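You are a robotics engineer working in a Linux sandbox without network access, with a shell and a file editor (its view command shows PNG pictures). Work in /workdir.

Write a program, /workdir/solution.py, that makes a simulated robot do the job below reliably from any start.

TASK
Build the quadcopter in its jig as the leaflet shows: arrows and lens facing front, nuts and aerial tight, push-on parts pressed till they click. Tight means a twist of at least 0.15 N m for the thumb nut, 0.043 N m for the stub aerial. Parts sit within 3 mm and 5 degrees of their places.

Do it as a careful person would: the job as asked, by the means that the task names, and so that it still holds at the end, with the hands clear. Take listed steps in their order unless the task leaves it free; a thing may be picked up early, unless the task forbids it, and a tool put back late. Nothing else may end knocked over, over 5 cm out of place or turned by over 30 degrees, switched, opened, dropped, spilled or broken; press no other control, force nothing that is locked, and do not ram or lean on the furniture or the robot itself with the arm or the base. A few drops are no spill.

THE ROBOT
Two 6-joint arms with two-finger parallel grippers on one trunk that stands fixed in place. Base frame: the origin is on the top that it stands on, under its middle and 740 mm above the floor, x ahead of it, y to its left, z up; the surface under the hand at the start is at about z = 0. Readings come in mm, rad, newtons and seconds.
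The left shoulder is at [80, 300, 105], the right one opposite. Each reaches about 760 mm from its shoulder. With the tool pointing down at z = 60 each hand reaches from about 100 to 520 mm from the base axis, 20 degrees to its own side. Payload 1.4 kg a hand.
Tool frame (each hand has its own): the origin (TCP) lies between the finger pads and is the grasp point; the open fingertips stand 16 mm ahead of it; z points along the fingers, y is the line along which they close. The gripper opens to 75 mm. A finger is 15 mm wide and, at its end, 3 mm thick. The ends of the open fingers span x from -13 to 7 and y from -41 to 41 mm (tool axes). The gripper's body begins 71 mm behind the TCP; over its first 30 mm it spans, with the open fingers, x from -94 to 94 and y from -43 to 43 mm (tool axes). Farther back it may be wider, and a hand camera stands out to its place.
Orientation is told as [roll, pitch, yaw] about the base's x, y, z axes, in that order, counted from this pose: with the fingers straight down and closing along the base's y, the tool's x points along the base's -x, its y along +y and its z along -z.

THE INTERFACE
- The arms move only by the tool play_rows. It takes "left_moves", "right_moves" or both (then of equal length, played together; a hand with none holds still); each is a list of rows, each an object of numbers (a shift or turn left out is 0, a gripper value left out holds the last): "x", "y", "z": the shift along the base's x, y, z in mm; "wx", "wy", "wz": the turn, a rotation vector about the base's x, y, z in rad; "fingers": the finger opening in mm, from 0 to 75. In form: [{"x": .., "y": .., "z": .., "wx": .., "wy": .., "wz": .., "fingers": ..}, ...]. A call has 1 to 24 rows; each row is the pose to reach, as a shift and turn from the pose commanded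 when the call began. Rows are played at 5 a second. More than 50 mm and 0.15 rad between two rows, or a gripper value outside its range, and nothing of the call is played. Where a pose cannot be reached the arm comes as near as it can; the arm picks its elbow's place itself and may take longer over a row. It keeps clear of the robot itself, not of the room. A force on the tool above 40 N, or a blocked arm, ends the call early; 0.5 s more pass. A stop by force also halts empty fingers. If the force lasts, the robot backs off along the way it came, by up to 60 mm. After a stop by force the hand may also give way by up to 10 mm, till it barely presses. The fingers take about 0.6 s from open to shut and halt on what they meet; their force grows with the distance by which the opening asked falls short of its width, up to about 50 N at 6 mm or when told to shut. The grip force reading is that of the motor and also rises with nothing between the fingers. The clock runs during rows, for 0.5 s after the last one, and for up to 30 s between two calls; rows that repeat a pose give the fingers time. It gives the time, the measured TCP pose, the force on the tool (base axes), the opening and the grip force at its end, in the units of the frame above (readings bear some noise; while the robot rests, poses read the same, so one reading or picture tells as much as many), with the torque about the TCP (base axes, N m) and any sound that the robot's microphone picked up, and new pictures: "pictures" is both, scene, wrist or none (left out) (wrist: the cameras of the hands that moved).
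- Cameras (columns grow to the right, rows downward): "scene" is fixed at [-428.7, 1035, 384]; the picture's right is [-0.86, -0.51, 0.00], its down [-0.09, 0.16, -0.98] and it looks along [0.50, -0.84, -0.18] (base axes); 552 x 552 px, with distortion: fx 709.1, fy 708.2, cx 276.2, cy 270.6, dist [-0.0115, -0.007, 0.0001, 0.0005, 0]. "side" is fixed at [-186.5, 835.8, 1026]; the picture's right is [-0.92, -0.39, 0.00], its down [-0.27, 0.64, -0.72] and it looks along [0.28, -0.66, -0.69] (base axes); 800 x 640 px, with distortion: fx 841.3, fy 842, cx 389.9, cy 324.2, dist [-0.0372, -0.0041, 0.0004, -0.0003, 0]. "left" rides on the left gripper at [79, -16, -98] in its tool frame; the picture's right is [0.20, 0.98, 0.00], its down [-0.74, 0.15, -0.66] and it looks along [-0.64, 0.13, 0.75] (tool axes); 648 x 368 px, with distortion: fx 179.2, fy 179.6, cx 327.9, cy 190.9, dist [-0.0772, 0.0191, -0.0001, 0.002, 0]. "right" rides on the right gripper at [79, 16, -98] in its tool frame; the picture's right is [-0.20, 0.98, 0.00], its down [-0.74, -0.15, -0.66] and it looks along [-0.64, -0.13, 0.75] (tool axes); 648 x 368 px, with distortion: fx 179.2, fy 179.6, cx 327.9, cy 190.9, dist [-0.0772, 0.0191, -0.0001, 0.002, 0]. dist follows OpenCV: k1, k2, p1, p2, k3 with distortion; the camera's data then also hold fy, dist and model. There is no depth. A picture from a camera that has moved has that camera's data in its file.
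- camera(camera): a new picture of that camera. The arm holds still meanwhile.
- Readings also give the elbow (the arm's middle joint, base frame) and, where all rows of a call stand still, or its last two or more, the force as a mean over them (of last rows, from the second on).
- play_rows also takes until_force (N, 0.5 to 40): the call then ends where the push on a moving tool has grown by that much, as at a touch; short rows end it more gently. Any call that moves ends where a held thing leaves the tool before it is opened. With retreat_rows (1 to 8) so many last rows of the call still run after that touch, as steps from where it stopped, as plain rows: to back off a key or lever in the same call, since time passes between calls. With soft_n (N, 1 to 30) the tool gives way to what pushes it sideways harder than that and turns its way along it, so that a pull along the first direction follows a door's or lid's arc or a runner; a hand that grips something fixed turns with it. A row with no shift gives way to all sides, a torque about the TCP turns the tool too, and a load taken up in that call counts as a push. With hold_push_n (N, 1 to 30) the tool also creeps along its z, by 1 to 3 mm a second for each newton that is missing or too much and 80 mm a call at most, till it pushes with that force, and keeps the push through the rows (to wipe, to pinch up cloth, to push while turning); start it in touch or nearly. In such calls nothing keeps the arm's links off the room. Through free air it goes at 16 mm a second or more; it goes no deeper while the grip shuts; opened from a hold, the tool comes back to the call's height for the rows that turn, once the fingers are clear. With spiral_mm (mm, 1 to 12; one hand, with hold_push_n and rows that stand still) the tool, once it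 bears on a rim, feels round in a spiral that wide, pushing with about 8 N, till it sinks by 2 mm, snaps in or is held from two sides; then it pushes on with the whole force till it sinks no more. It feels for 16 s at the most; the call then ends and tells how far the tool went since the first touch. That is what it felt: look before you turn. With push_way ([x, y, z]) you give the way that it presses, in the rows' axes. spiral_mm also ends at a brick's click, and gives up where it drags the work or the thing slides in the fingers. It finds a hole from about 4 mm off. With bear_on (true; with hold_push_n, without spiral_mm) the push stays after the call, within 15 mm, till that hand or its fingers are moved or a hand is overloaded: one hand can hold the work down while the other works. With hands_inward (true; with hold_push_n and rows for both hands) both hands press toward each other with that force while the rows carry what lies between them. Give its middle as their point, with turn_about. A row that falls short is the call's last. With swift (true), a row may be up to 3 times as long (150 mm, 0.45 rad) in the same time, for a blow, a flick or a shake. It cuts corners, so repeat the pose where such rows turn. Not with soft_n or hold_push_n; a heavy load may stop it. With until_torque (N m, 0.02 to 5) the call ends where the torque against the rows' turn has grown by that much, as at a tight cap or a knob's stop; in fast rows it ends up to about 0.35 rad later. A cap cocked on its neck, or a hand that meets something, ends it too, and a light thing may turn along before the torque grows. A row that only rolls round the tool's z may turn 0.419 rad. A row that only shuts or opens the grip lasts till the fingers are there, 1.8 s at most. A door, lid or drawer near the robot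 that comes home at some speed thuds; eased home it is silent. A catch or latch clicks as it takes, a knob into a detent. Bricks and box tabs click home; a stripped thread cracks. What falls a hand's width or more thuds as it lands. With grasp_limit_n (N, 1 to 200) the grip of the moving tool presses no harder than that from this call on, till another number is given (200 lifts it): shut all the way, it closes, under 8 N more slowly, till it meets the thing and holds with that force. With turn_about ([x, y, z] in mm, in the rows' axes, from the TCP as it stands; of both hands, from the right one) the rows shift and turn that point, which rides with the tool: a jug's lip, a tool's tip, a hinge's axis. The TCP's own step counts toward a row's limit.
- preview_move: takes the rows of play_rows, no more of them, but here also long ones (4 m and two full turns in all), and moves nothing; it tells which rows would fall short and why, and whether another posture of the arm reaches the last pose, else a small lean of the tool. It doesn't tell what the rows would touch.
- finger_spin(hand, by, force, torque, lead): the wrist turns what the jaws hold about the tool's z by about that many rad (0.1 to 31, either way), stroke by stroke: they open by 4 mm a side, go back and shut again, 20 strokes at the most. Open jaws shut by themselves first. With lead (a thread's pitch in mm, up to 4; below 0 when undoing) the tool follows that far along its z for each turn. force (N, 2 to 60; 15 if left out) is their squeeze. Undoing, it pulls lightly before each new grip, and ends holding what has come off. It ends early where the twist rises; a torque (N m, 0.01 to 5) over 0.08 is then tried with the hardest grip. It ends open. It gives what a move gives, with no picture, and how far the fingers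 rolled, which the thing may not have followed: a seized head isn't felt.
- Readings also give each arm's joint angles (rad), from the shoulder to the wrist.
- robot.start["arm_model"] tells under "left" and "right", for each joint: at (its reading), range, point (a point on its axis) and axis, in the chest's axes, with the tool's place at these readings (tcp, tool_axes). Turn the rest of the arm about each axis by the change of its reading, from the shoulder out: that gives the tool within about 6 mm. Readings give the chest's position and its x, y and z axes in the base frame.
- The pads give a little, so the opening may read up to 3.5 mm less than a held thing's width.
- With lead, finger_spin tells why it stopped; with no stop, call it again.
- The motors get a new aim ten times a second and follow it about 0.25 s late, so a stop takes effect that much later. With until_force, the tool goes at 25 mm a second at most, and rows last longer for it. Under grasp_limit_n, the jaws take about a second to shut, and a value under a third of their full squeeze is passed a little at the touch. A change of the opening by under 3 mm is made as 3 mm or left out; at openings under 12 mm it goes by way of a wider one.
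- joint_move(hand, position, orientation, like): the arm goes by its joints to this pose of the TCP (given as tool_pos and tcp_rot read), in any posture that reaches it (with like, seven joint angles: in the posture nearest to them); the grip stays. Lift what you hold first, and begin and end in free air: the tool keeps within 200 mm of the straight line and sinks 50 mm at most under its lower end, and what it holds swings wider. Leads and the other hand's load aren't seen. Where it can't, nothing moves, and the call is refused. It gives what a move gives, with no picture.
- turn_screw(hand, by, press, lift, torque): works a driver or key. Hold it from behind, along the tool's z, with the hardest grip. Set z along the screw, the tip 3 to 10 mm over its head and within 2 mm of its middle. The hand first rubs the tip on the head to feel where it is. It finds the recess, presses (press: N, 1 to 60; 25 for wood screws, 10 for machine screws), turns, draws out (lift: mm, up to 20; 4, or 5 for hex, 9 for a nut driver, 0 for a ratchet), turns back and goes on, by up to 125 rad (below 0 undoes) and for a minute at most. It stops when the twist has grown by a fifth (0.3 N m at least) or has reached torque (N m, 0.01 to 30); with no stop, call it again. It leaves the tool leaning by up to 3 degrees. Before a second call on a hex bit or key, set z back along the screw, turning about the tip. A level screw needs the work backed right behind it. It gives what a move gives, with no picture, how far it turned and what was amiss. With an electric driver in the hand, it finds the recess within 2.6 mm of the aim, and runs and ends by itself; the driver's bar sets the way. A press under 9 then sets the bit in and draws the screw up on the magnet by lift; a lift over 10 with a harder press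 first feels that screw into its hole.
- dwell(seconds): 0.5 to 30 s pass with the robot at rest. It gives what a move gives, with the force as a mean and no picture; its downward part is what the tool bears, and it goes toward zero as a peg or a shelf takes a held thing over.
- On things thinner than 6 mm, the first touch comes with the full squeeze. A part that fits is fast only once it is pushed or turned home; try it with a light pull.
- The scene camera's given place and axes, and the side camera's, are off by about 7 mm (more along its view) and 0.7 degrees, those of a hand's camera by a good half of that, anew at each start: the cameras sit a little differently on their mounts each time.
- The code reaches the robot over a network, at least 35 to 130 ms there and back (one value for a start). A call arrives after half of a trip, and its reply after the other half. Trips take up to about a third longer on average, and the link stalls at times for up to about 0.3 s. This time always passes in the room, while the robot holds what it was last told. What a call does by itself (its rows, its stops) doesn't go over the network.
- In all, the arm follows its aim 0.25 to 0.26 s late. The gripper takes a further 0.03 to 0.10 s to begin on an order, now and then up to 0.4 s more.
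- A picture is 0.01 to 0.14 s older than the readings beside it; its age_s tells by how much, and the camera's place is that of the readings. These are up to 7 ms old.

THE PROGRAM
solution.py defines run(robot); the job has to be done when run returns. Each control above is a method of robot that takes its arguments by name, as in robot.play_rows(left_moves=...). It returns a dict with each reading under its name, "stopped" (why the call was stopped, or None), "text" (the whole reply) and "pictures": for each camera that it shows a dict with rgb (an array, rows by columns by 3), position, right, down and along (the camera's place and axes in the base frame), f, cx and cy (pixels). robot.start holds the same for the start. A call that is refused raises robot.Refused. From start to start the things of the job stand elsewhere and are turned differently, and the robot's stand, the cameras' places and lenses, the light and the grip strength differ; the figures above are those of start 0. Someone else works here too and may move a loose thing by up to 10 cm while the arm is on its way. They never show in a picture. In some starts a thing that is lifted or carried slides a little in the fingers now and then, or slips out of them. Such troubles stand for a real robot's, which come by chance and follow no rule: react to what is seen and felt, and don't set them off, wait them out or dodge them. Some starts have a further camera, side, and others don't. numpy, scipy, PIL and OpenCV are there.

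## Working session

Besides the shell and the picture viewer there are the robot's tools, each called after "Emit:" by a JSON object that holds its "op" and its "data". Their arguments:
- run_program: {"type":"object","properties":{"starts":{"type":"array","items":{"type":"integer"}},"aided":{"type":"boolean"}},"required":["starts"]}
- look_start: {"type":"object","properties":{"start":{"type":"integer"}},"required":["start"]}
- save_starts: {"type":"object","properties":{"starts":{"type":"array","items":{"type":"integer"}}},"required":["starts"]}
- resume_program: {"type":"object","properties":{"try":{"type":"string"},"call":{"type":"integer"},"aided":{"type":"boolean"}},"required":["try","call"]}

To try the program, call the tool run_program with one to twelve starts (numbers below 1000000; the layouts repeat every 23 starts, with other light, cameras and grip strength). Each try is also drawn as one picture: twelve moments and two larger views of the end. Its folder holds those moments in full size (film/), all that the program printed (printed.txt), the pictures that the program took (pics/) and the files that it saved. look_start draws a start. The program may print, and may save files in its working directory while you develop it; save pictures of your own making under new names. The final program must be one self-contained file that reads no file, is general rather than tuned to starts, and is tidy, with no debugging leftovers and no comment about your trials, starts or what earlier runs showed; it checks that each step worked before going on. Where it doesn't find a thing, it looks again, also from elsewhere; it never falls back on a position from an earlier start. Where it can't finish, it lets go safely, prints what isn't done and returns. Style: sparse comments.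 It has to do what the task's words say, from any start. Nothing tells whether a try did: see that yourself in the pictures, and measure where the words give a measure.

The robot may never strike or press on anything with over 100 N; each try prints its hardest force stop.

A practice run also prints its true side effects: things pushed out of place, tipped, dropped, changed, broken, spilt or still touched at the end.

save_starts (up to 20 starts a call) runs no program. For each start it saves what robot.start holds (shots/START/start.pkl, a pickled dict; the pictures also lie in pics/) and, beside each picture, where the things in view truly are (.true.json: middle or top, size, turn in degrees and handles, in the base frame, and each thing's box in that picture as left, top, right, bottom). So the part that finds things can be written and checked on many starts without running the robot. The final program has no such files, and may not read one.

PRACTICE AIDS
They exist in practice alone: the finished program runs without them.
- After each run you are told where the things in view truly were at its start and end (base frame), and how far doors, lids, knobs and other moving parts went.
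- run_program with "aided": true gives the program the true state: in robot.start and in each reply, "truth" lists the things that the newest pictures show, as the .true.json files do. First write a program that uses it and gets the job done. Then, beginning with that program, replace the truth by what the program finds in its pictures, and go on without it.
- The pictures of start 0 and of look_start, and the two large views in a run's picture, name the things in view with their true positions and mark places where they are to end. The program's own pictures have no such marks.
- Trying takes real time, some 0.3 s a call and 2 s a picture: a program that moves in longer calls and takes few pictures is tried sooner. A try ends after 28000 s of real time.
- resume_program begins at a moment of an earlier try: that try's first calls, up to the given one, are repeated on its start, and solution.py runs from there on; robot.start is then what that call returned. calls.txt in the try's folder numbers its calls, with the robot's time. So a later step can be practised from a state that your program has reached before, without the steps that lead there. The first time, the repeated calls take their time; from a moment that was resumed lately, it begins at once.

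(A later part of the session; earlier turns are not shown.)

```bash
cd /workdir && cat src/a_geom.py src/b_vision.py
```

```text
"""Builds the quadcopter in its jig, guided by shape models fitted to the hand cameras' pictures."""
import collections
import contextlib
import copy
import functools
import itertools

import cv2
import numpy as np
from scipy.spatial import ConvexHull
from scipy.spatial.transform import Rotation

PI = np.pi
DEG = PI / 180
UP = np.array([0., 0., 1.])
DOWN = np.diag([-1., 1., -1.])


# ---------------------------------------------------------------- poses

def rot(v):
    return cv2.Rodrigues(np.array(v, float))[0]


def rotvec(R):
    w = np.array([R[2, 1] - R[1, 2], R[0, 2] - R[2, 0], R[1, 0] - R[0, 1]]) / 2
    angle = np.arctan2(np.sqrt(w @ w), (np.trace(R[:3, :3]) - 1) / 2)
    return w / np.sinc(angle / PI) if angle < 3 else Rotation.from_matrix(R[:3, :3]).as_rotvec()


def rx(a):
    return rot([a, 0, 0])


def ry(a):
    return rot([0, a, 0])


def rz(a):
    return rot([0, 0, a])


def pose(p=(0, 0, 0), R=None):
    T = np.eye(4)
    T[:3, 3] = p
    if R is not None:
        T[:3, :3] = R
    return T


def inv(T):
    return pose(-T[:3, 3] @ T[:3, :3], T[:3, :3].T)


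def apply(T, points):
    return np.asarray(points, float) @ T[:3, :3].T + T[:3, 3]


def nudged(T, step):
    """T shifted by step[:3] and turned about its own origin by step[3:], both in the outer axes."""
    return pose(T[:3, 3] + step[:3], rot(step[3:]) @ T[:3, :3])


def gap_between(A, B):
    """The step that takes B to A."""
    return np.r_[A[:3, 3] - B[:3, 3], rotvec(A[:3, :3] @ B[:3, :3].T)]


def shifted(T, shift):
    return pose(T[:3, 3] + shift, T[:3, :3])


def heading(T):
    return np.arctan2(T[1, 0], T[0, 0])


def wrap(a, period=2 * PI):
    return (a + period / 2) % period - period / 2


def norm(v):
    return np.linalg.norm(v, axis=-1)


def unit(v):
    return v / np.maximum(norm(v), 1e-9)[..., None]


# ---------------------------------------------------------------- shape models

class Solid:
    """A convex piece of a model. Its colour is that of an upward face when the table looks like TABLE."""

    def __init__(self, points, colour, trust=1.0):
        self.points = np.array(points, float)
        self.colour, self.trust = np.array(colour, float), trust

    def moved(self, T):
        return Solid(apply(T, self.points), self.colour, self.trust)


def box(x, y, z, colour, trust=1.0):
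    return Solid(list(itertools.product(x, y, z)), colour, trust)


def slab(outline, z, colour, trust=1.0):
    return Solid([(x, y, h) for x, y in outline for h in z], colour, trust)


def lathe(profile, colour, at=(0, 0), trust=1.0, sides=None):
    """A convex body of revolution; profile lists (radius, height)."""
    widest = max(r for r, _ in profile)
    n = sides or (12 if widest < 4.2 else 20 if widest < 9.2 else 32)
    a = np.arange(n) * 2 * PI / n
    grow = 1 if sides else 1 + (PI / n) ** 2 / 3
    return Solid([(at[0] + r * grow * c, at[1] + r * grow * s, z) for r, z in profile
                  for c, s in zip(np.cos(a), np.sin(a))], colour, trust)


def rod(r, z, colour, at=(0, 0), trust=1.0):
    return lathe([(r, z[0]), (r, z[1])], colour, at, trust)


def spot(r, z, colour, at=(0, 0), trust=1.0):
    return rod(r, (z - 0.06, z + 0.06), colour, at, trust)


def skin(solids, spacing):
    """Points over the surfaces of convex solids."""
    points = []
    for s in solids:
        for tri in s.points[ConvexHull(s.points).simplices]:
            n = int(norm(tri - tri[[1, 2, 0]]).max() / spacing * 2) + 1
            points += [np.array([(i, j, n - i - j) for i in range(n + 1) for j in range(n + 1 - i)]) / n @ tri]
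    points = np.vstack(points)
    corners = np.vstack([s.points for s in solids if len(s.points) < 12] + [points[:1]])
    return np.vstack([corners, points[np.unique((points / spacing).round(), axis=0, return_index=True)[1]]])


class Model:
    """Solids, with sample points along their edges."""

    def __init__(self, solids, spacing=2.0):
        self.solids = solids
        self.corners = np.vstack([s.points for s in solids])
        self.planes, samples, base = [], [], 0
        for k, s in enumerate(solids):
            hull = ConvexHull(s.points)
            eq = hull.equations
            self.planes.append(eq[np.unique(eq.round(5), axis=0, return_index=True)[1]])
            for f, (tri, around) in enumerate(zip(hull.simplices, hull.neighbors)):
                for c, g in enumerate(around):
                    i, j = tri[c - 1], tri[c - 2]
                    length = norm(s.points[i] - s.points[j])
                    if g < f or eq[f, :3] @ eq[g, :3] > 0.9999 or length < 0.5 or not s.trust:
                        continue
                    n = max(1, round(length / spacing))
                    samples += [(k, base + i, base + j, (m + 0.5) / n, length / n, *eq[f, :3], *eq[g, :3])
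                                for m in range(n)]
            base += len(s.points)
        samples = np.array(samples).reshape(-1, 11)
        self.owner, self.first, self.second = samples[:, :3].astype(int).T
        self.share, self.length = samples[:, 3], samples[:, 4]
        self.face_a, self.face_b = samples[:, 5:8], samples[:, 8:]
        along = self.corners[self.second] - self.corners[self.first]
        self.points = self.corners[self.first] + along * self.share[:, None]
        self.along = unit(along)
        self.sharp = (self.face_a * self.face_b).sum(1) < 0.6
        self.centres = np.array([(s.points.min(0) + s.points.max(0)) / 2 for s in solids])
        self.radii = np.array([norm(s.points - c).max() for s, c in zip(solids, self.centres)])
        self.colours = np.array([s.colour for s in solids])
        self.trust = np.array([s.trust for s in solids])

    def cast(self, eye, rays, depth):
        """For rays that meet the model nearer than depth (which is updated): the solid and its normal."""
        solid, normal = np.full(len(rays), -1), np.zeros((len(rays), 3))
        to = self.centres - eye
        near = (to ** 2).sum(1)[:, None] - np.maximum(to @ rays.T, 0) ** 2 < self.radii[:, None] ** 2
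        for k in np.flatnonzero(near.any(1)):
            idx, eq = np.flatnonzero(near[k]), self.planes[k]
            slope = rays[idx] @ eq[:, :3].T + 1e-12
            t = -(eq[:, :3] @ eye + eq[:, 3]) / slope
            entry = np.where(slope < 0, t, -np.inf)
            face, t_in = entry.argmax(1), entry.max(1)
            hit = (t_in > 0) & (t_in < np.where(slope > 0, t, np.inf).min(1)) & (t_in < depth[idx])
            idx = idx[hit]
            depth[idx], solid[idx], normal[idx] = t_in[hit], k, eq[face[hit], :3]
        return solid, normal


class Body:
    """A model at a pose. spread is None for a known pose, else the prior's 6 x 6 covariance."""

    def __init__(self, model, T, spread=None, tracked=True):
        self.model, self.T, self.spread, self.tracked = model, T, spread, tracked
        self.support = 0.0


def spread_of(shift, turn, R=np.eye(3)):
    """Covariance from standard deviations (mm, degrees) along the axes R."""
    S = np.zeros((6, 6))
    S[:3, :3] = R @ np.diag(np.ones(3) * np.square(shift)) @ R.T
    S[3:, 3:] = R @ np.diag(np.ones(3) * np.square(np.multiply(turn, DEG))) @ R.T
    return S


# ---------------------------------------------------------------- pictures

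TABLE = np.array([135., 143., 160.])
UNSHADE = np.eye(3) - 0.65 * np.outer(unit(TABLE), unit(TABLE))


class View:
    """A picture with its camera's pose T, scaled so that the table has its usual colour."""

    def __init__(self, picture, T=None, gain=None):
        u, _, vt = np.linalg.svd(np.array([picture['right'], picture['down'], picture['along']], float).T)
        self.told = pose(picture['position'], u @ vt)
        self.T = self.told if T is None else T
        self.spread = None
        self.riders = []
        self.focal = np.array([picture['f'], picture.get('fy', picture['f'])])
        self.centre = np.array([picture['cx'], picture['cy']])
        self.dist = np.array(picture.get('dist', np.zeros(5)), float)
        self.raw = np.asarray(picture['rgb'], np.float32)
        self.image = self.raw if gain is None else self.raw * np.float32(gain)
        self.size = np.array(self.raw.shape[1::-1])

    def pixels(self, local):
        z = np.maximum(local[..., 2], 1e-3)
        x, y = np.clip(local[..., 0] / z, -4, 4), np.clip(local[..., 1] / z, -4, 4)
        k1, k2, p1, p2, k3 = self.dist
        r2 = x * x + y * y
        g = 1 + r2 * (k1 + r2 * (k2 + r2 * k3))
        return np.stack([x * g + 2 * p1 * x * y + p2 * (r2 + 2 * x * x),
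                         y * g + 2 * p2 * x * y + p1 * (r2 + 2 * y * y)], -1) * self.focal + self.centre

    def project(self, points):
        return self.pixels((points - self.T[:3, 3]) @ self.T[:3, :3])

    def rays(self, uv):
        K = np.array([[self.focal[0], 0, self.centre[0]], [0, self.focal[1], self.centre[1]], [0, 0, 1]])
        flat = cv2.undistortPointsIter(np.array(uv, float).reshape(-1, 1, 2), K, self.dist, None, None,
                                       (cv2.TERM_CRITERIA_COUNT, 20, 0)).reshape(-1, 2)
        return unit(np.c_[flat, np.ones(len(flat))]) @ self.T[:3, :3].T

    def on_plane(self, uv, z):
        rays = self.rays(uv)
        return self.T[:3, 3] + rays * ((z - self.T[2, 3]) / np.minimum(rays[:, 2], -0.02))[:, None]

    def inside(self, uv, border=3):
        return ((uv > border) & (uv < self.size - 1 - border)).all(-1)

    def sample(self, uv, image=None):
        image = self.image if image is None else image
        flat = np.asarray(uv, np.float32).reshape(-1, 2)
        grid = np.zeros((len(flat) // 512 + 1, 512, 2), np.float32)
        grid.reshape(-1, 2)[:len(flat)] = flat
        got = cv2.remap(image, grid, None, cv2.INTER_LINEAR, borderMode=cv2.BORDER_REPLICATE)
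        return got.reshape(-1, *image.shape[2:])[:len(flat)].reshape(*uv.shape[:-1], *image.shape[2:])

    def with_riders(self, bodies):
        return bodies + [Body(m, self.T @ T, tracked=False) for m, T in self.riders]

    def trace(self, bodies, rays):
        """Per ray: the body and solid that it meets (-1: none), the distance and the expected colour."""
        depth = np.full(len(rays), 1e5)
        which, solid = np.full(len(rays), -1), np.full(len(rays), -1)
        colour = np.tile(TABLE, (len(rays), 1))
        for b, body in enumerate(bodies):
            R = body.T[:3, :3]
            s, normal = body.model.cast((self.T[:3, 3] - body.T[:3, 3]) @ R, rays @ R, depth)
            hit = s >= 0
            which[hit], solid[hit] = b, s[hit]
            shade = 0.58 + 0.42 * np.maximum(normal[hit] @ R[2], -0.3)
            colour[hit] = body.model.colours[s[hit]] * shade[:, None]
        return which, solid, depth, colour


class Edges:
    """The edge points of the tracked bodies that a view should show."""

    def __init__(self, view, bodies):
        eye, found = view.T[:3, 3], []
        for b, body in enumerate(bodies):
            if not body.tracked:
                continue
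            m = body.model
            to_eye = (eye - body.T[:3, 3]) @ body.T[:3, :3] - m.points
            a, c = (to_eye * m.face_a).sum(1) > 0, (to_eye * m.face_b).sum(1) > 0
            idx = np.flatnonzero((a != c) | (a & m.sharp))
            found.append(np.c_[np.full(len(idx), b), idx, m.owner[idx], m.points[idx], apply(body.T, m.points[idx]),
                               m.along[idx] @ body.T[:3, :3].T, m.length[idx], m.trust[m.owner[idx]]])
        rows = np.vstack(found)
        rows = rows[view.inside(view.project(rows[:, 6:9]), 4)]
        body, index, owner = rows[:, :3].astype(int).T
        world, along = rows[:, 6:9], rows[:, 9:12]
        uv = view.project(world)
        tangent = (view.project(world + 0.1 * along) - uv) * 10
        normal = unit(tangent) @ np.array([[0., 1.], [-1., 0.]])
        distance = norm(world - eye)
        side = unit(np.cross(world - eye, along))
        side *= np.sign(((view.project(world + 0.1 * side) - uv) * normal).sum(1))[:, None]
        side *= 0.7 * distance[:, None] / view.focal[0]
        rays = unit(np.vstack([world - side, world + side]) - eye)
        which, solid, depth, colour = (a.reshape(2, len(uv), *a.shape[1:])
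                                       for a in view.trace(view.with_riders(bodies), rays))
        own = (which == body) & (solid == owner)
        covered = ~own & (depth < distance - 2.5)
        change = colour[1] - colour[0]
        keep = own.any(0) & ~covered.any(0) & (norm(change) > 22)
        self.body, self.index, self.local = body[keep], index[keep], rows[keep, 3:6]
        self.uv, self.normal, self.change = uv[keep], normal[keep], change[keep]
        self.sides, self.behind = colour[:, keep], which[:, keep]
        self.weight = (np.minimum(norm(tangent) * rows[:, 12], 4) / 3 * rows[:, 13])[keep]

    def response(self, view, uv):
        """How much the picture looks like each edge at the given pixels (n, k, 2): 0 to about 1."""
        n = self.normal[:, None]
        t = n @ np.array([[0., -0.6], [0.6, 0.]])
        before = (view.sample(uv - n + t) + view.sample(uv - n - t)) / 2
        after = (view.sample(uv + n + t) + view.sample(uv + n - t)) / 2
        step, change = (after - before) @ UNSHADE, self.change @ UNSHADE
        rise = (step * unit(change)[:, None]).sum(-1)
        match = np.maximum(rise, 0) / (norm(step) + 1)
        return rise, match ** 2 * np.tanh(np.maximum(rise, 0) / (0.3 * norm(change)[:, None] + 2.5))

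    def search(self, view, reach):
        """Finds each edge along its normal, within reach pixels."""
        offsets = np.arange(-reach - 0.5, reach + 0.6, 0.5)
        rise, score = self.response(view, self.uv[:, None] + offsets[:, None] * self.normal[:, None])
        peak = (rise[:, 1:-1] >= rise[:, :-2]) & (rise[:, 1:-1] > rise[:, 2:])
        k = (score[:, 1:-1] * peak * np.exp(-0.7 * (offsets[1:-1] / reach) ** 2)).argmax(1)
        n = np.arange(len(k))
        lo, mid, hi = rise[n, k], rise[n, k + 1], rise[n, k + 2]
        self.offset = offsets[k + 1] + 0.25 * np.clip((hi - lo) / np.maximum(2 * mid - lo - hi, 1e-3), -1, 1)
        self.score = score[n, k + 1] * peak[n, k]
        self.seen = self.uv + self.offset[:, None] * self.normal

    def best_shift(self, view, reach, mask=None):
        """The shift of the whole outline in the picture that suits it best."""
        mask = np.ones(len(self.uv), bool) if mask is None else mask
        steps = np.arange(-reach, reach + 0.1, 1.0 if reach < 9 else 1.5)
        shifts = np.array(list(itertools.product(steps, steps)))
        some = self.subset(np.flatnonzero(mask)[::max(1, mask.sum() // 350)])
        total = some.weight @ some.response(view, some.uv[:, None] + shifts)[1] / max(some.weight.sum(), 1e-6)
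        k = (total * np.exp(-0.15 * (norm(shifts) / reach) ** 2)).argmax()
        return shifts[k], total[k]

    def subset(self, idx):
        part = object.__new__(Edges)
        part.uv, part.normal, part.change, part.weight = (self.uv[idx], self.normal[idx], self.change[idx],
                                                          self.weight[idx])
        return part

    def residuals(self, view, bodies):
        """Edge distances in pixels, with the world points and the distances' slopes by them."""
        Ts = np.array([b.T for b in bodies])[self.body]
        world = np.einsum('nij,nj->ni', Ts[:, :3, :3], self.local) + Ts[:, :3, 3]
        uv = view.project(world[:, None] + np.vstack([np.zeros(3), 0.05 * np.eye(3)]))
        slope = ((uv[:, 1:] - uv[:, :1]) * self.normal[:, None]).sum(-1) / 0.05
        return ((self.seen - uv[:, 0]) * self.normal).sum(1), world, slope


EDGE_NOISE = 1.0


def fit(views, bodies, reaches=(5, 3, 2), coarse=0):
    """Moves the views and bodies that have a spread until the models' edges lie on the pictures' edges.

    Leaves in each body the share of its outline that was found (support) and its length in pixels (extent),
    and in each free item its covariance (doubt).
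    """
    free = [item for item in views + bodies if item.spread is not None]
    slot = {id(item): slice(6 * k, 6 * k + 6) for k, item in enumerate(free)}
    priors = [(item.T, np.linalg.inv(item.spread)) for item in free]
    H = np.eye(6 * len(free))
    for stage, reach in enumerate(((0,) if coarse else ()) + tuple(reaches)):
        edges = [Edges(view, bodies) for view in views]
        for view, e in zip(views, edges):
            if not reach:
                e.seen, e.score = e.uv.copy(), np.ones(len(e.uv))
                for b in np.unique(e.body):
                    if view.spread is not None or bodies[b].spread is not None:
                        e.seen[e.body == b] += e.best_shift(view, coarse, e.body == b)[0]
            elif len(e.uv):
                e.search(view, reach)
            else:
                e.seen, e.score = e.uv, np.zeros(0)
        for it in range(4 if free else 0):
            H, g = np.zeros((6 * len(free),) * 2), np.zeros(6 * len(free))
            for item, (T0, info) in zip(free, priors):
                s = slot[id(item)]
                H[s, s] += info
                g[s] += info @ gap_between(T0, item.T)
            for view, e in zip(views, edges):
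                r, world, slope = e.residuals(view, bodies)
                J = np.zeros((len(r), len(g)))
                if view.spread is not None:
                    J[:, slot[id(view)]] = -np.c_[slope, np.cross(world - view.T[:3, 3], slope)]
                for b, body in enumerate(bodies):
                    if body.spread is not None:
                        m = e.body == b
                        J[m, slot[id(body)]] = np.c_[slope[m], np.cross(world[m] - body.T[:3, 3], slope[m])]
                soft = max(reach * (0.6, 0.4, 0.3, 0.25)[it], 0.5) if reach else 30
                w = e.weight * e.score / (1 + (r / soft) ** 2) ** 2 / EDGE_NOISE ** 2
                if not reach:
                    w *= 0.1
                H += J.T @ (J * w[:, None])
                g += J.T @ (w * r)
            step = np.linalg.solve(H, g)
            for item in free:
                item.T = nudged(item.T, step[slot[id(item)]])
    doubt = np.linalg.inv(H)
    for item in free:
        item.doubt = doubt[slot[id(item)], slot[id(item)]]
    found, extent = np.zeros(len(bodies)), np.zeros(len(bodies))
    for view, e in zip(views, edges):
        e.miss = e.residuals(view, bodies)[0]
        np.add.at(found, e.body, e.weight * np.minimum(e.score * 1.5, 1) * np.exp(-0.5 * (e.miss / 0.8) ** 2))
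        np.add.at(extent, e.body, e.weight)
    for body, f, n in zip(bodies, found, extent):
        body.support, body.extent = f / max(n, 1e-6), 3 * n
    return edges
```

```bash
cd /workdir && cat src/c_models.py src/d_kin.py src/e_room.py
```

```text
# ---------------------------------------------------------------- the things, in mm, as they sit in the finished quadcopter

GREY, BLACK, STEEL, WHITE = (178, 175, 170), (62, 62, 64), (190, 190, 190), (205, 205, 208)
MOSS, BRASS, HOLE, COAL = (68, 84, 74), (170, 135, 60), (25, 25, 28), (52, 52, 56)
RED, SAGE, COPPER, GREEN = (175, 52, 47), (85, 105, 97), (120, 75, 45), (55, 97, 70)
BLUE, YELLOW, SLATE = (48, 76, 135), (205, 155, 58), (88, 91, 99)
TEAL, ORANGE = (46, 135, 153), (215, 95, 42)
DECK, STUD, MAST = 30.0, 33.9, 59.8
CORNERS = [(1, 1), (1, -1), (-1, -1), (-1, 1)]


def rounded(x, y, z, r, colour):
    cuts = [(0, r, r), (r, 0, r), (r, r, 0), (0.42 * r,) * 3, (0.3 * r, 0.3 * r, r), (0.3 * r, r, 0.3 * r),
            (r, 0.3 * r, 0.3 * r)]
    return Solid([p for a, b, c in cuts for p in itertools.product((a - x, x - a), (b - y, y - b), (c, z - c))], colour)


def rim(x, y, wall, z, colour):
    inner = (x[0] + wall, x[1] - wall)
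    return [box((x[0], inner[0]), (-y, y), z, colour), box((inner[1], x[1]), (-y, y), z, colour),
            box(inner, (-y, wall - y), z, colour), box(inner, (y - wall, y), z, colour)]


def arrow(base, tip, width, z):
    return slab([(base, -width), (base, width), (tip, 0)], (z, z + 0.2), WHITE)


def plate_solids():
    z = (DECK - 3, DECK)
    solids = [box((-43.5, 43.5), (-43.5, 43.5), z, BLACK), arrow(6.9, -9.5, 7.7, DECK),
              box((-77.3, -43.5), (-15.7, 15.7), z, BLACK), box((43.5, 89.2), (-32.2, 32.2), z, BLACK),
              box((-11.75, 11.75), (-69.4, -43.5), z, BLACK), box((-11.75, 11.75), (43.5, 69.4), z, BLACK),
              rod(4.6, (DECK, 36.4), BRASS, (0, -MAST)), rod(2.7, (36.4, 42.2), BRASS, (0, -MAST)),
              rod(2.9, (DECK, 40), STEEL, (0, MAST))]
    solids += rim((-76.1, -49.3), 14.38, 3, (DECK, 35.2), YELLOW) + rim((50.5, 87.15), 31.57, 2.9, (DECK, 37.9), MOSS)
    for a, b in CORNERS:
        solids += [rod(2.25, (DECK, 50.8), STEEL, (STUD * a, STUD * b)), rod(1.46, (DECK, 34.7), STEEL, (20.9 * a, 20.9 * b))]
    return solids


def stand_solids():
    solids = [box((-97, 97), (-97, 97), (0, 8), GREY)]
    for a, b in CORNERS:
        solids += [rod(10.7, (8, DECK), GREY, (79.7 * a, 79.7 * b)), rod(10, (8, 12), HOLE, (STUD * a, STUD * b), 0.3),
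                   rod(5.4, (12, DECK - 3), HOLE, (STUD * a, STUD * b), 0.3)]
    return solids


def finger_solids(gap):
    solids = []
    for s in (-1, 1):
        tip = [(6.2, 0.2, 15.8), (6.2, 2.8, 15.8), (-5.8, 0.2, 15.8), (-5.8, 2.8, 15.8)]
        knee = [(6.3, 0.2, -11.4), (6.3, 7.6, -11.4), (-27, 0.2, -11.4), (-27, 3, -11.4)]
        root = [(6.1, 0.2, -44.7), (6.1, 21.6, -44.7), (-43, 0.2, -27), (-63, 0.2, -42), (-63, 15, -42)]
        solids += [Solid([(x, s * (gap / 2 + y), z) for x, y, z in piece], BLACK) for piece in (tip + knee, knee + root)]
        solids.append(box((-94, 9), (s * (gap / 2 + 0.2), s * (gap / 2 + 30)), (-70, -42.5), BLACK, 0))
    return solids + [box((-94, 12), (-50, 50), (-160, -62), BLACK, 0)]


@functools.lru_cache(64)
def gripper_model(gap):
    return Model(finger_solids(gap), 1.5)


def arm_solids():
    wires = [box((-50, -11), (y - 0.9, y + 0.9), (4.2, 5), colour, 0.2)
             for y, colour in ((1.9, (160, 135, 65)), (0, COAL), (-1.9, (140, 68, 58)))]
    return [box((-89.2, -8), (-8.1, 8.1), (0, 4.2), SAGE), rod(12.4, (0, 4.21), SAGE), rod(10, (4.2, 8.5), COPPER),
            lathe([(11.7, 8.5), (11.7, 18.6), (7.7, 20.8)], COAL), rod(1.66, (20.8, 27.8), STEEL),
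            spot(2.94, 4.2, HOLE, (-65.05, 0)), spot(2.37, 4.2, HOLE, (-83.44, 0))] + wires


def board_solids():
    solids = [box((-43, 43), (-43, 43), (0, 2.5), GREEN), box((-13.5, 13.5), (-13.5, 13.5), (2.5, 13.2), (150, 150, 153)),
              arrow(-30.3, -41.9, 5.4, 2.5), box((32, 41), (-9.1, 9.1), (2.5, 4), YELLOW)]
    for s in (-1, 1):
        solids += [rod(1.66, (13.2, 18.8), BRASS, (0, 10 * s))] + [spot(3, 2.5, HOLE, (x, 34 * s)) for x in (-34, 34)]
        solids += [box((x - 3.07, x + 3.07), (29.4 * s, 37.4 * s), (2.5, 3), COAL) for x in (-12, 0, 12)]
    return solids


def controller_solids():
    return [box((-16, 16), (-16, 16), (0, 8.55), BLUE), arrow(-0.3, -12.2, 5.6, 8.55),
            box((6.1, 13.85), (-5.9, 5.9), (8.55, 9.4), COAL)] + [spot(2.2, 8.55, HOLE, (0, y)) for y in (-10, 10)]


def propeller_solids(colour, twist):
    a = np.arange(24) * PI / 12
    outline = np.c_[21.2 * np.cos(a), 7.55 * np.sin(a), 0 * a]
    blade = Solid(np.vstack([outline, 0.7 * outline[::2] + 0.8 * UP, 0.7 * outline[::2] - 0.8 * UP]), colour)
    return [lathe([(6, 0), (6, 13), (0.8, 17)], colour)] + [
        blade.moved(pose(R=rz(turn)) @ pose((22.7, 0, 4.6), rx(twist))) for turn in (0, PI)]


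class Kind:
    """A kind of part. fold counts the turns about z after which it looks the same; 0 is for round things."""

    def __init__(self, name, solids, key, fold=1, count=1, lies=False):
        self.name, self.model, self.key, self.fold, self.count = name, Model(solids, 1.5), key, fold, count
        hulls = [ConvexHull(s.points) for s in solids]
        self.middle = np.average(self.model.centres, 0, [h.volume for h in hulls])
        keyed = (self.model.colours == key).all(1)
        self.key_middle = self.model.centres[keyed].mean(0)
        self.key_area = sum(h.area / 4 for h, k in zip(hulls, keyed) if k)
        self.radius = norm(self.model.corners - self.middle).max()
        self.skin = skin(solids, 7)
        self.rests = self.stable_poses()
        self.usual = [k for k, T in enumerate(self.rests) if k == 0 or lies and abs(T[2, 2]) < 0.5]

    def stable_poses(self):
        """The ways it can lie on a table, upright first, with its middle over the origin."""
        hull, ups = ConvexHull(self.model.corners), [UP]
        heights = -hull.equations @ np.r_[self.middle, 1]
        for k in np.argsort(heights):
            up = -hull.equations[k, :3]
            if (hull.equations @ np.r_[self.middle - up * heights[k], 1]).max() < 1e-3:
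                up = up if self.fold else np.array([np.hypot(*up[:2]), 0, up[2]])
                twins = [up, up * [-1, -1, 1]] if self.fold == 2 else [up]
                if max(u @ t for u in ups for t in twins) < 0.85:
                    ups.append(up)
        poses = []
        for up in ups:
            R = rot(unit(np.cross(up, UP) + [0, 1e-7, 0]) * np.arccos(np.clip(up[2], -1, 1)))
            poses.append(pose([*(-R @ self.middle)[:2], -(self.model.corners @ R[2]).min()], R))
        return poses


PLATE, STAND = Model(plate_solids(), 1.5), Model(stand_solids(), 1.5)
JIG = Kind('jig', stand_solids() + plate_solids(), YELLOW)
ARM = Kind('motor arm', arm_solids(), COAL, count=4)
BOARD = Kind('power board', board_solids(), GREEN)
NUT = Kind('thumb nut', [rod(6.7, (0, 9.5), RED), rod(12.5, (9.5, 19), RED), spot(2.5, 19, HOLE), spot(2.5, 0.06, HOLE)],
           RED, 0, 4)
CONTROLLER = Kind('flight controller', controller_solids(), BLUE)
DOME = Kind('dome cover', [lathe([(27.5, 0), (27.5, 25.6), (24, 33.9), (14, 38.5), (4, 40)], YELLOW)], YELLOW, 0)
BATTERY = Kind('battery', [rounded(14.35, 28, 25.5, 2.5, SLATE), box((-14.6, 14.6), (-8.8, 8.8), (5, 25.7), YELLOW)],
               YELLOW, 2)
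NOSE = Kind('nose camera', [rounded(9.9, 10.95, 24, 1.5, WHITE),
                            rod(6.75, (9.9, 16.9), COAL).moved(pose((0, 0, 15.2), ry(-PI / 2)))], WHITE)
PUCK = Kind('positioning puck', [rod(8.65, (0, 12.2), COAL), rod(6.6, (12.2, 24), COAL),
                                 lathe([(12.1, 24), (12.9, 25), (12.9, 32), (10.9, 34)], WHITE)], WHITE, 0, lies=True)
AERIAL = Kind('stub aerial', [rod(7.14, (0, 9.2), BRASS), lathe([(6.92, 9.2), (6.12, 40.5), (4.3, 42)], COAL),
                              spot(3.1, 0.05, HOLE)], COAL, 0, lies=True)
TEAL_PROP = Kind('teal propeller', propeller_solids(TEAL, 0.3), TEAL, 2, 2)
ORANGE_PROP = Kind('orange propeller', propeller_solids(ORANGE, -0.3), ORANGE, 2, 2)
KINDS = [BOARD, DOME, BATTERY, TEAL_PROP, ORANGE_PROP, CONTROLLER, NUT, PUCK, NOSE, ARM, AERIAL]

# ---------------------------------------------------------------- the arms' geometry

SHOULDER = {'left': np.array([60., 300., 0.]), 'right': np.array([60., -300., 0.])}
JOINT_LOW = np.array([-2.58, -1.536, 0.035, -1.536, 0.035, -2.059])
JOINT_HIGH = np.array([2.58, 2.059, 3.054, 1.536, 3.107, 2.059])
JOINT_ZERO = np.array([0, 0, PI / 2, PI / 2, PI / 2, 0])
JOINT_AT = np.array([(0, 0, 0), (20, 0, 105), (0, 0, 264), (245, 0, 60), (0, 0, -74), (0, 0, 0)], float)
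JOINT_AXIS = np.array([(0, 0, 1), (0, 1, 0), (0, 1, 0), (0, 1, 0), (-1, 0, 0), (0, 0, -1)], float)
LINK_MASS = np.array([0, 1.47, 0.98, 0.47, 0.4, 0.75])
LINK_MIDDLE = np.array([(0, 0, 0), (0, 0, 130), (120, 0, 55), (45, 0, -55), (0, 0, -5), (-5, 0, -75)], float)
FLANGE = pose((-44, 0, -166.3), DOWN)
MOUNT = {'left': pose((78.4, -16.4, -98.1), rot([-0.5995, -0.4875, 1.3028])),
         'right': pose((78.4, 16.4, -98.1), rot([-0.5150, -0.6317, 1.6894]))}


def links(side, q):
    """The frames of the six links, for one or many sets of joint angles."""
    a = (np.asarray(q) - JOINT_ZERO)[..., None, None]
    K = np.cross(np.eye(3), JOINT_AXIS[:, None])
    frames = np.zeros(a.shape[:-2] + (4, 4))
    frames[..., :3, :3] = np.eye(3) + np.sin(a) * K + (1 - np.cos(a)) * (K @ K)
    frames[..., :3, 3], frames[..., 3, 3] = JOINT_AT, 1
    frames[..., 0, :3, 3] += SHOULDER[side]
    for k in range(1, 6):
        frames[..., k, :, :] = frames[..., k - 1, :, :] @ frames[..., k, :, :]
    return frames


def forward(side, q):
    return links(side, q)[..., -1, :, :] @ FLANGE


def joints(side, T):
    """Joint angles for one or many tool poses; NaN where the arm is too short."""
    R = T[..., :3, :3]
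    wrist = T[..., :3, 3] - 44 * R[..., 0] - 166.3 * R[..., 2] - SHOULDER[side]
    turn = np.arctan2(wrist[..., 1], wrist[..., 0])
    c, s = np.cos(turn)[..., None], np.sin(turn)[..., None]
    out, across, up = c * R[..., 0, :] + s * R[..., 1, :], c * R[..., 1, :] - s * R[..., 0, :], R[..., 2, :]
    pitch = np.arctan2(-out[..., 2], -up[..., 2])
    swing = np.arcsin(np.clip(across[..., 2], -1, 1))
    roll = np.arctan2(across[..., 0], across[..., 1])
    u = np.hypot(wrist[..., 0], wrist[..., 1]) + 74 * np.sin(pitch) - 20
    v = wrist[..., 2] + 74 * np.cos(pitch) - 105
    d, upper, fore = np.hypot(u, v), 264., np.hypot(245, 60)
    with np.errstate(invalid='ignore'):
        lift = np.arctan2(u, v) - np.arccos((upper ** 2 + d * d - fore ** 2) / (2 * upper * d))
        bend = PI - np.arccos((upper ** 2 + fore ** 2 - d * d) / (2 * upper * fore)) + np.arctan2(60, 245)
    return np.stack([turn, lift, bend, pitch + PI - lift - bend, PI / 2 - swing, roll], -1)


def slack(q):
    """How far (rad) joint angles are from a joint's end or from full stretch."""
    room = np.minimum(np.minimum(q - JOINT_LOW, JOINT_HIGH - q).min(-1), (q[..., 2] - 0.42) / 2)
    return np.nan_to_num(room, nan=-1.0)


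def joint_axes(frames):
    return (frames[..., :3, :3] @ JOINT_AXIS[..., None])[..., 0]


def gravity_torques(side, q):
    frames = links(side, q)
    middles = (frames[..., :3, :3] @ LINK_MIDDLE[..., None])[..., 0] + frames[..., :3, 3]
    beyond = np.triu(np.ones((6, 6))) * LINK_MASS
    lever = beyond @ middles - frames[..., :3, 3] * beyond.sum(1)[:, None]
    return (np.cross(lever, [0, 0, -9.81e-3]) * joint_axes(frames)).sum(-1)


# ---------------------------------------------------------------- calibration

SIDES = ('left', 'right')
OFFSET, FLEX, CAMERA, FOOT, PLAY, ERRORS = slice(0, 6), slice(6, 12), slice(12, 18), slice(18, 24), 24, 25
ERROR_SPREAD = np.r_[np.array([1.2, 1.2, 1.2, 2.5, 2.5, 2.5, 0.001, 0.03, 0.06, 0.1, 0.1, 0.001]) * DEG,
                     [3] * 3, [0.35 * DEG] * 3, 12, 12, 7, 0.4 * DEG, 0.6 * DEG, 0.01 * DEG, 0.05 * DEG]
ERROR_USUAL = np.r_[np.zeros(6), np.array([0, 0.04, 0.07, 0.2, 0, 0]) * DEG, np.zeros(12), 0.06 * DEG]


class Calibration:
    """Estimates each arm's errors together with the poses of the things that its camera has seen.

    lag is the way (-1 to 1) in which the first joint last took up its play.
    """

    def __init__(self):
        self.usual = {side: ERROR_USUAL.copy() for side in SIDES}
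        self.errors = {side: ERROR_USUAL.copy() for side in SIDES}
        self.prior = {side: np.diag(ERROR_SPREAD ** 2) for side in SIDES}
        self.doubt = {side: np.diag(ERROR_SPREAD ** 2) for side in SIDES}
        self.sightings = []

    def set_mount(self, side, step, covariance):
        self.usual[side][CAMERA] = self.errors[side][CAMERA] = step
        self.prior[side][CAMERA, CAMERA] = covariance

    def foot(self, side):
        return nudged(pose(SHOULDER[side]), self.errors[side][FOOT]) @ pose(-SHOULDER[side])

    def true_joints(self, side, q, lag=0):
        e = self.errors[side]
        return q + e[OFFSET] + e[FLEX] * gravity_torques(side, q) - np.multiply.outer(lag, np.eye(6)[0]) * e[PLAY]

    def frames(self, side, q, lag=0):
        return self.foot(side) @ links(side, self.true_joints(side, q, lag))

    def tool(self, side, q, lag=0):
        return self.frames(side, q, lag)[..., -1, :, :] @ FLANGE

    def readings(self, side, T, lag=0):
        """What the joints read when the tool truly is at T."""
        true = q = joints(side, inv(self.foot(side)) @ T)
        for _ in range(2):
            q = q + true - self.true_joints(side, q, lag)
        return q

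    def mount(self, side):
        return nudged(MOUNT[side], self.errors[side][CAMERA])

    def slopes(self, side, q, lag, points):
        """How points that ride on the camera shift and turn with each of the arm's errors: (n, 6, ERRORS)."""
        def turns(axes, about):
            return np.concatenate([np.cross(axes, points[:, None] - about), axes], -1)

        def shifts(axes):
            return np.concatenate([axes, 0 * axes], -1)

        frames = self.frames(side, q, lag)
        tool = frames[:, -1] @ FLANGE
        own, world = tool[:, :3, :3].transpose(0, 2, 1), np.tile(np.eye(3), (len(q), 1, 1))
        by_joint = turns(joint_axes(frames), frames[..., :3, 3])
        return np.concatenate([by_joint, by_joint * gravity_torques(side, q)[..., None], shifts(own),
                               turns(own, (tool @ self.mount(side))[:, None, :3, 3]), shifts(world),
                               turns(world, SHOULDER[side]), -by_joint[:, :1] * lag[:, None, None]], 1).transpose(0, 2, 1)

    def add(self, view, mark, seen_at, covariance):
        """mark is a body with an anchor, which is the prior mean and covariance of its pose."""
        self.sightings.append((view.side, view.q, view.lag, mark, inv(view.T) @ seen_at, np.linalg.inv(covariance)))

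    def solve(self, rounds=2):
        marks = list({id(s[3]): s[3] for s in self.sightings}.values())
        slot = {id(m): 2 * ERRORS + 6 * k + np.arange(6) for k, m in enumerate(marks)}
        slot.update({side: ERRORS * k + np.arange(ERRORS) for k, side in enumerate(SIDES)})
        n = 2 * ERRORS + 6 * len(marks)
        for _ in range(rounds):
            H, g = np.zeros((n, n)), np.zeros(n)
            priors = [(id(m), m.anchor[1], gap_between(m.anchor[0], m.T)) for m in marks]
            for key, covariance, miss in priors + [(s, self.prior[s], self.usual[s] - self.errors[s]) for s in SIDES]:
                info = np.linalg.inv(covariance)
                H[np.ix_(slot[key], slot[key])], g[slot[key]] = info, info @ miss
            self.misfit = []
            for side in {s[0] for s in self.sightings}:
                _, q, lag, things, relative, infos = zip(*[s for s in self.sightings if s[0] == side])
                q, lag = np.array(q), np.array(lag, float)
                seen = self.tool(side, q, lag) @ self.mount(side) @ np.array(relative)
                for mark, info, T, J in zip(things, infos, seen, self.slopes(side, q, lag, seen[:, :3, 3])):
                    r, J = gap_between(mark.T, T), np.c_[J, -np.eye(6)]
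                    self.misfit.append((side, mark, r, r @ info @ r))
                    W = J.T @ info / np.sqrt(1 + r @ info @ r / 12)
                    idx = np.r_[slot[side], slot[id(mark)]]
                    H[np.ix_(idx, idx)] += W @ J
                    g[idx] += W @ r
            step = np.linalg.solve(H, g)
            for side in SIDES:
                self.errors[side] = self.errors[side] + step[slot[side]]
            for m in marks:
                m.T = nudged(m.T, step[slot[id(m)]])


# ---------------------------------------------------------------- room to move

FINGER_TIP = skin(finger_solids(0)[3:4], 3)
FINGER_ROOT = skin(finger_solids(0)[4:6], 11)
HAND = {side: skin([box((-94, 12), (-50, 50), (-160, -64), BLACK),
                    box((-21, 21), (-21, 21), (-24, 2), BLACK).moved(MOUNT[side]),
                    box((12, 70), (-15, 15), (-135, -100), BLACK)], 13) for side in SIDES}
LINKS = [(2, skin([box((-45, 260), (-38, 38), (-40, 95), BLACK)], 40)),
         (3, skin([box((-40, 100), (-36, 36), (-108, 35), BLACK)], 25))]
BULK = [(1, (0, 0, 60), 50), (1, (0, 0, 160), 45), (2, (0, 0, 10), 60), (2, (90, 0, 60), 42), (2, (170, 0, 60), 42),
        (3, (0, 0, 0), 50), (3, (55, 0, -70), 50), (5, (0, 0, -20), 50), (5, (0, 0, -100), 85),
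        (5, (-120, 0, -60), 38), (5, (-44, 0, -150), 48)]


def finger_points(points, gap):
    one = points + [0, gap / 2, 0]
    return np.vstack([one, one * [1, -1, 1]])


def placed(T, points):
    """Points in many frames at once: (..., n, 3)."""
    return points @ np.swapaxes(T[..., :3, :3], -1, -2) + T[..., None, :3, 3]


def bulk(frames):
    """Middles of the balls that stand for an arm."""
    return np.stack([placed(frames[..., k, :, :], np.array([at], float))[..., 0, :] for k, at, _ in BULK], -2)


def apart(frames, other):
    """The distance between two arms."""
    radii = np.array([r for *_, r in BULK])
    return (norm(bulk(frames)[..., None, :] - bulk(other)) - radii - radii[:, None]).min((-1, -2))


class Heights:
    """A map of how high things stand, a cell to the millimetre."""

    ORIGIN, SHAPE = np.array([-300, -800]), (1600, 1250)

    def __init__(self, ground=None, solids=()):
        self.map = np.zeros(self.SHAPE, np.float32) if ground is None else ground.copy()
        for points in sorted(solids, key=lambda p: p[:, 2].max()):
            cells = points[:, :2] - self.ORIGIN
            lo = np.maximum(cells.min(0).astype(int) - 1, 0)
            patch = self.map[lo[1]:int(cells[:, 1].max()) + 3, lo[0]:int(cells[:, 0].max()) + 3]
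            if patch.size:
                outline = cv2.convexHull(np.round((cells - lo) * 8).astype(np.int32))
                mask = cv2.fillConvexPoly(np.zeros(patch.shape, np.uint8), outline, 1, shift=3)
                np.maximum(patch, mask * np.float32(points[:, 2].max()), out=patch)
        self.wider = {0: self.map}

    @classmethod
    def cells(cls):
        return np.meshgrid(np.arange(cls.SHAPE[1]) + cls.ORIGIN[0], np.arange(cls.SHAPE[0]) + cls.ORIGIN[1])

    @classmethod
    def lookup(cls, values, points):
        i = np.clip((points[..., 1] - cls.ORIGIN[1] + 0.5).astype(int), 0, cls.SHAPE[0] - 1)
        j = np.clip((points[..., 0] - cls.ORIGIN[0] + 0.5).astype(int), 0, cls.SHAPE[1] - 1)
        return values[i, j]

    def above(self, points, margin):
        """The points' heights over whatever stands within margin of them."""
        if margin not in self.wider:
            grown = self.map
            for k in range(margin):
                grown = cv2.dilate(grown, cv2.getStructuringElement(cv2.MORPH_RECT if k % 2 else cv2.MORPH_CROSS, (3, 3)))
            self.wider[margin] = grown
        return points[..., 2] - self.lookup(self.wider[margin], points)

    def room(self, side, frames, gap, extra=0, load=None):
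        """By how much an arm with these link frames clears everything; extra widens the margins."""
        tool = frames[..., -1, :, :] @ FLANGE
        body = np.vstack([finger_points(FINGER_ROOT, gap), HAND[side]])
        tips = finger_points(FINGER_TIP, gap) if load is None else np.vstack([finger_points(FINGER_TIP, gap), load])
        room = np.minimum(self.above(placed(tool, tips[::3] if extra > 4 else tips), max(2 + extra, 1)).min(-1),
                          self.above(placed(tool, body), 6 + extra).min(-1) - 3)
        for k, points in LINKS:
            room = np.minimum(room, self.above(placed(frames[..., k, :, :], points), 6 + extra).min(-1) - 10)
        return room
```

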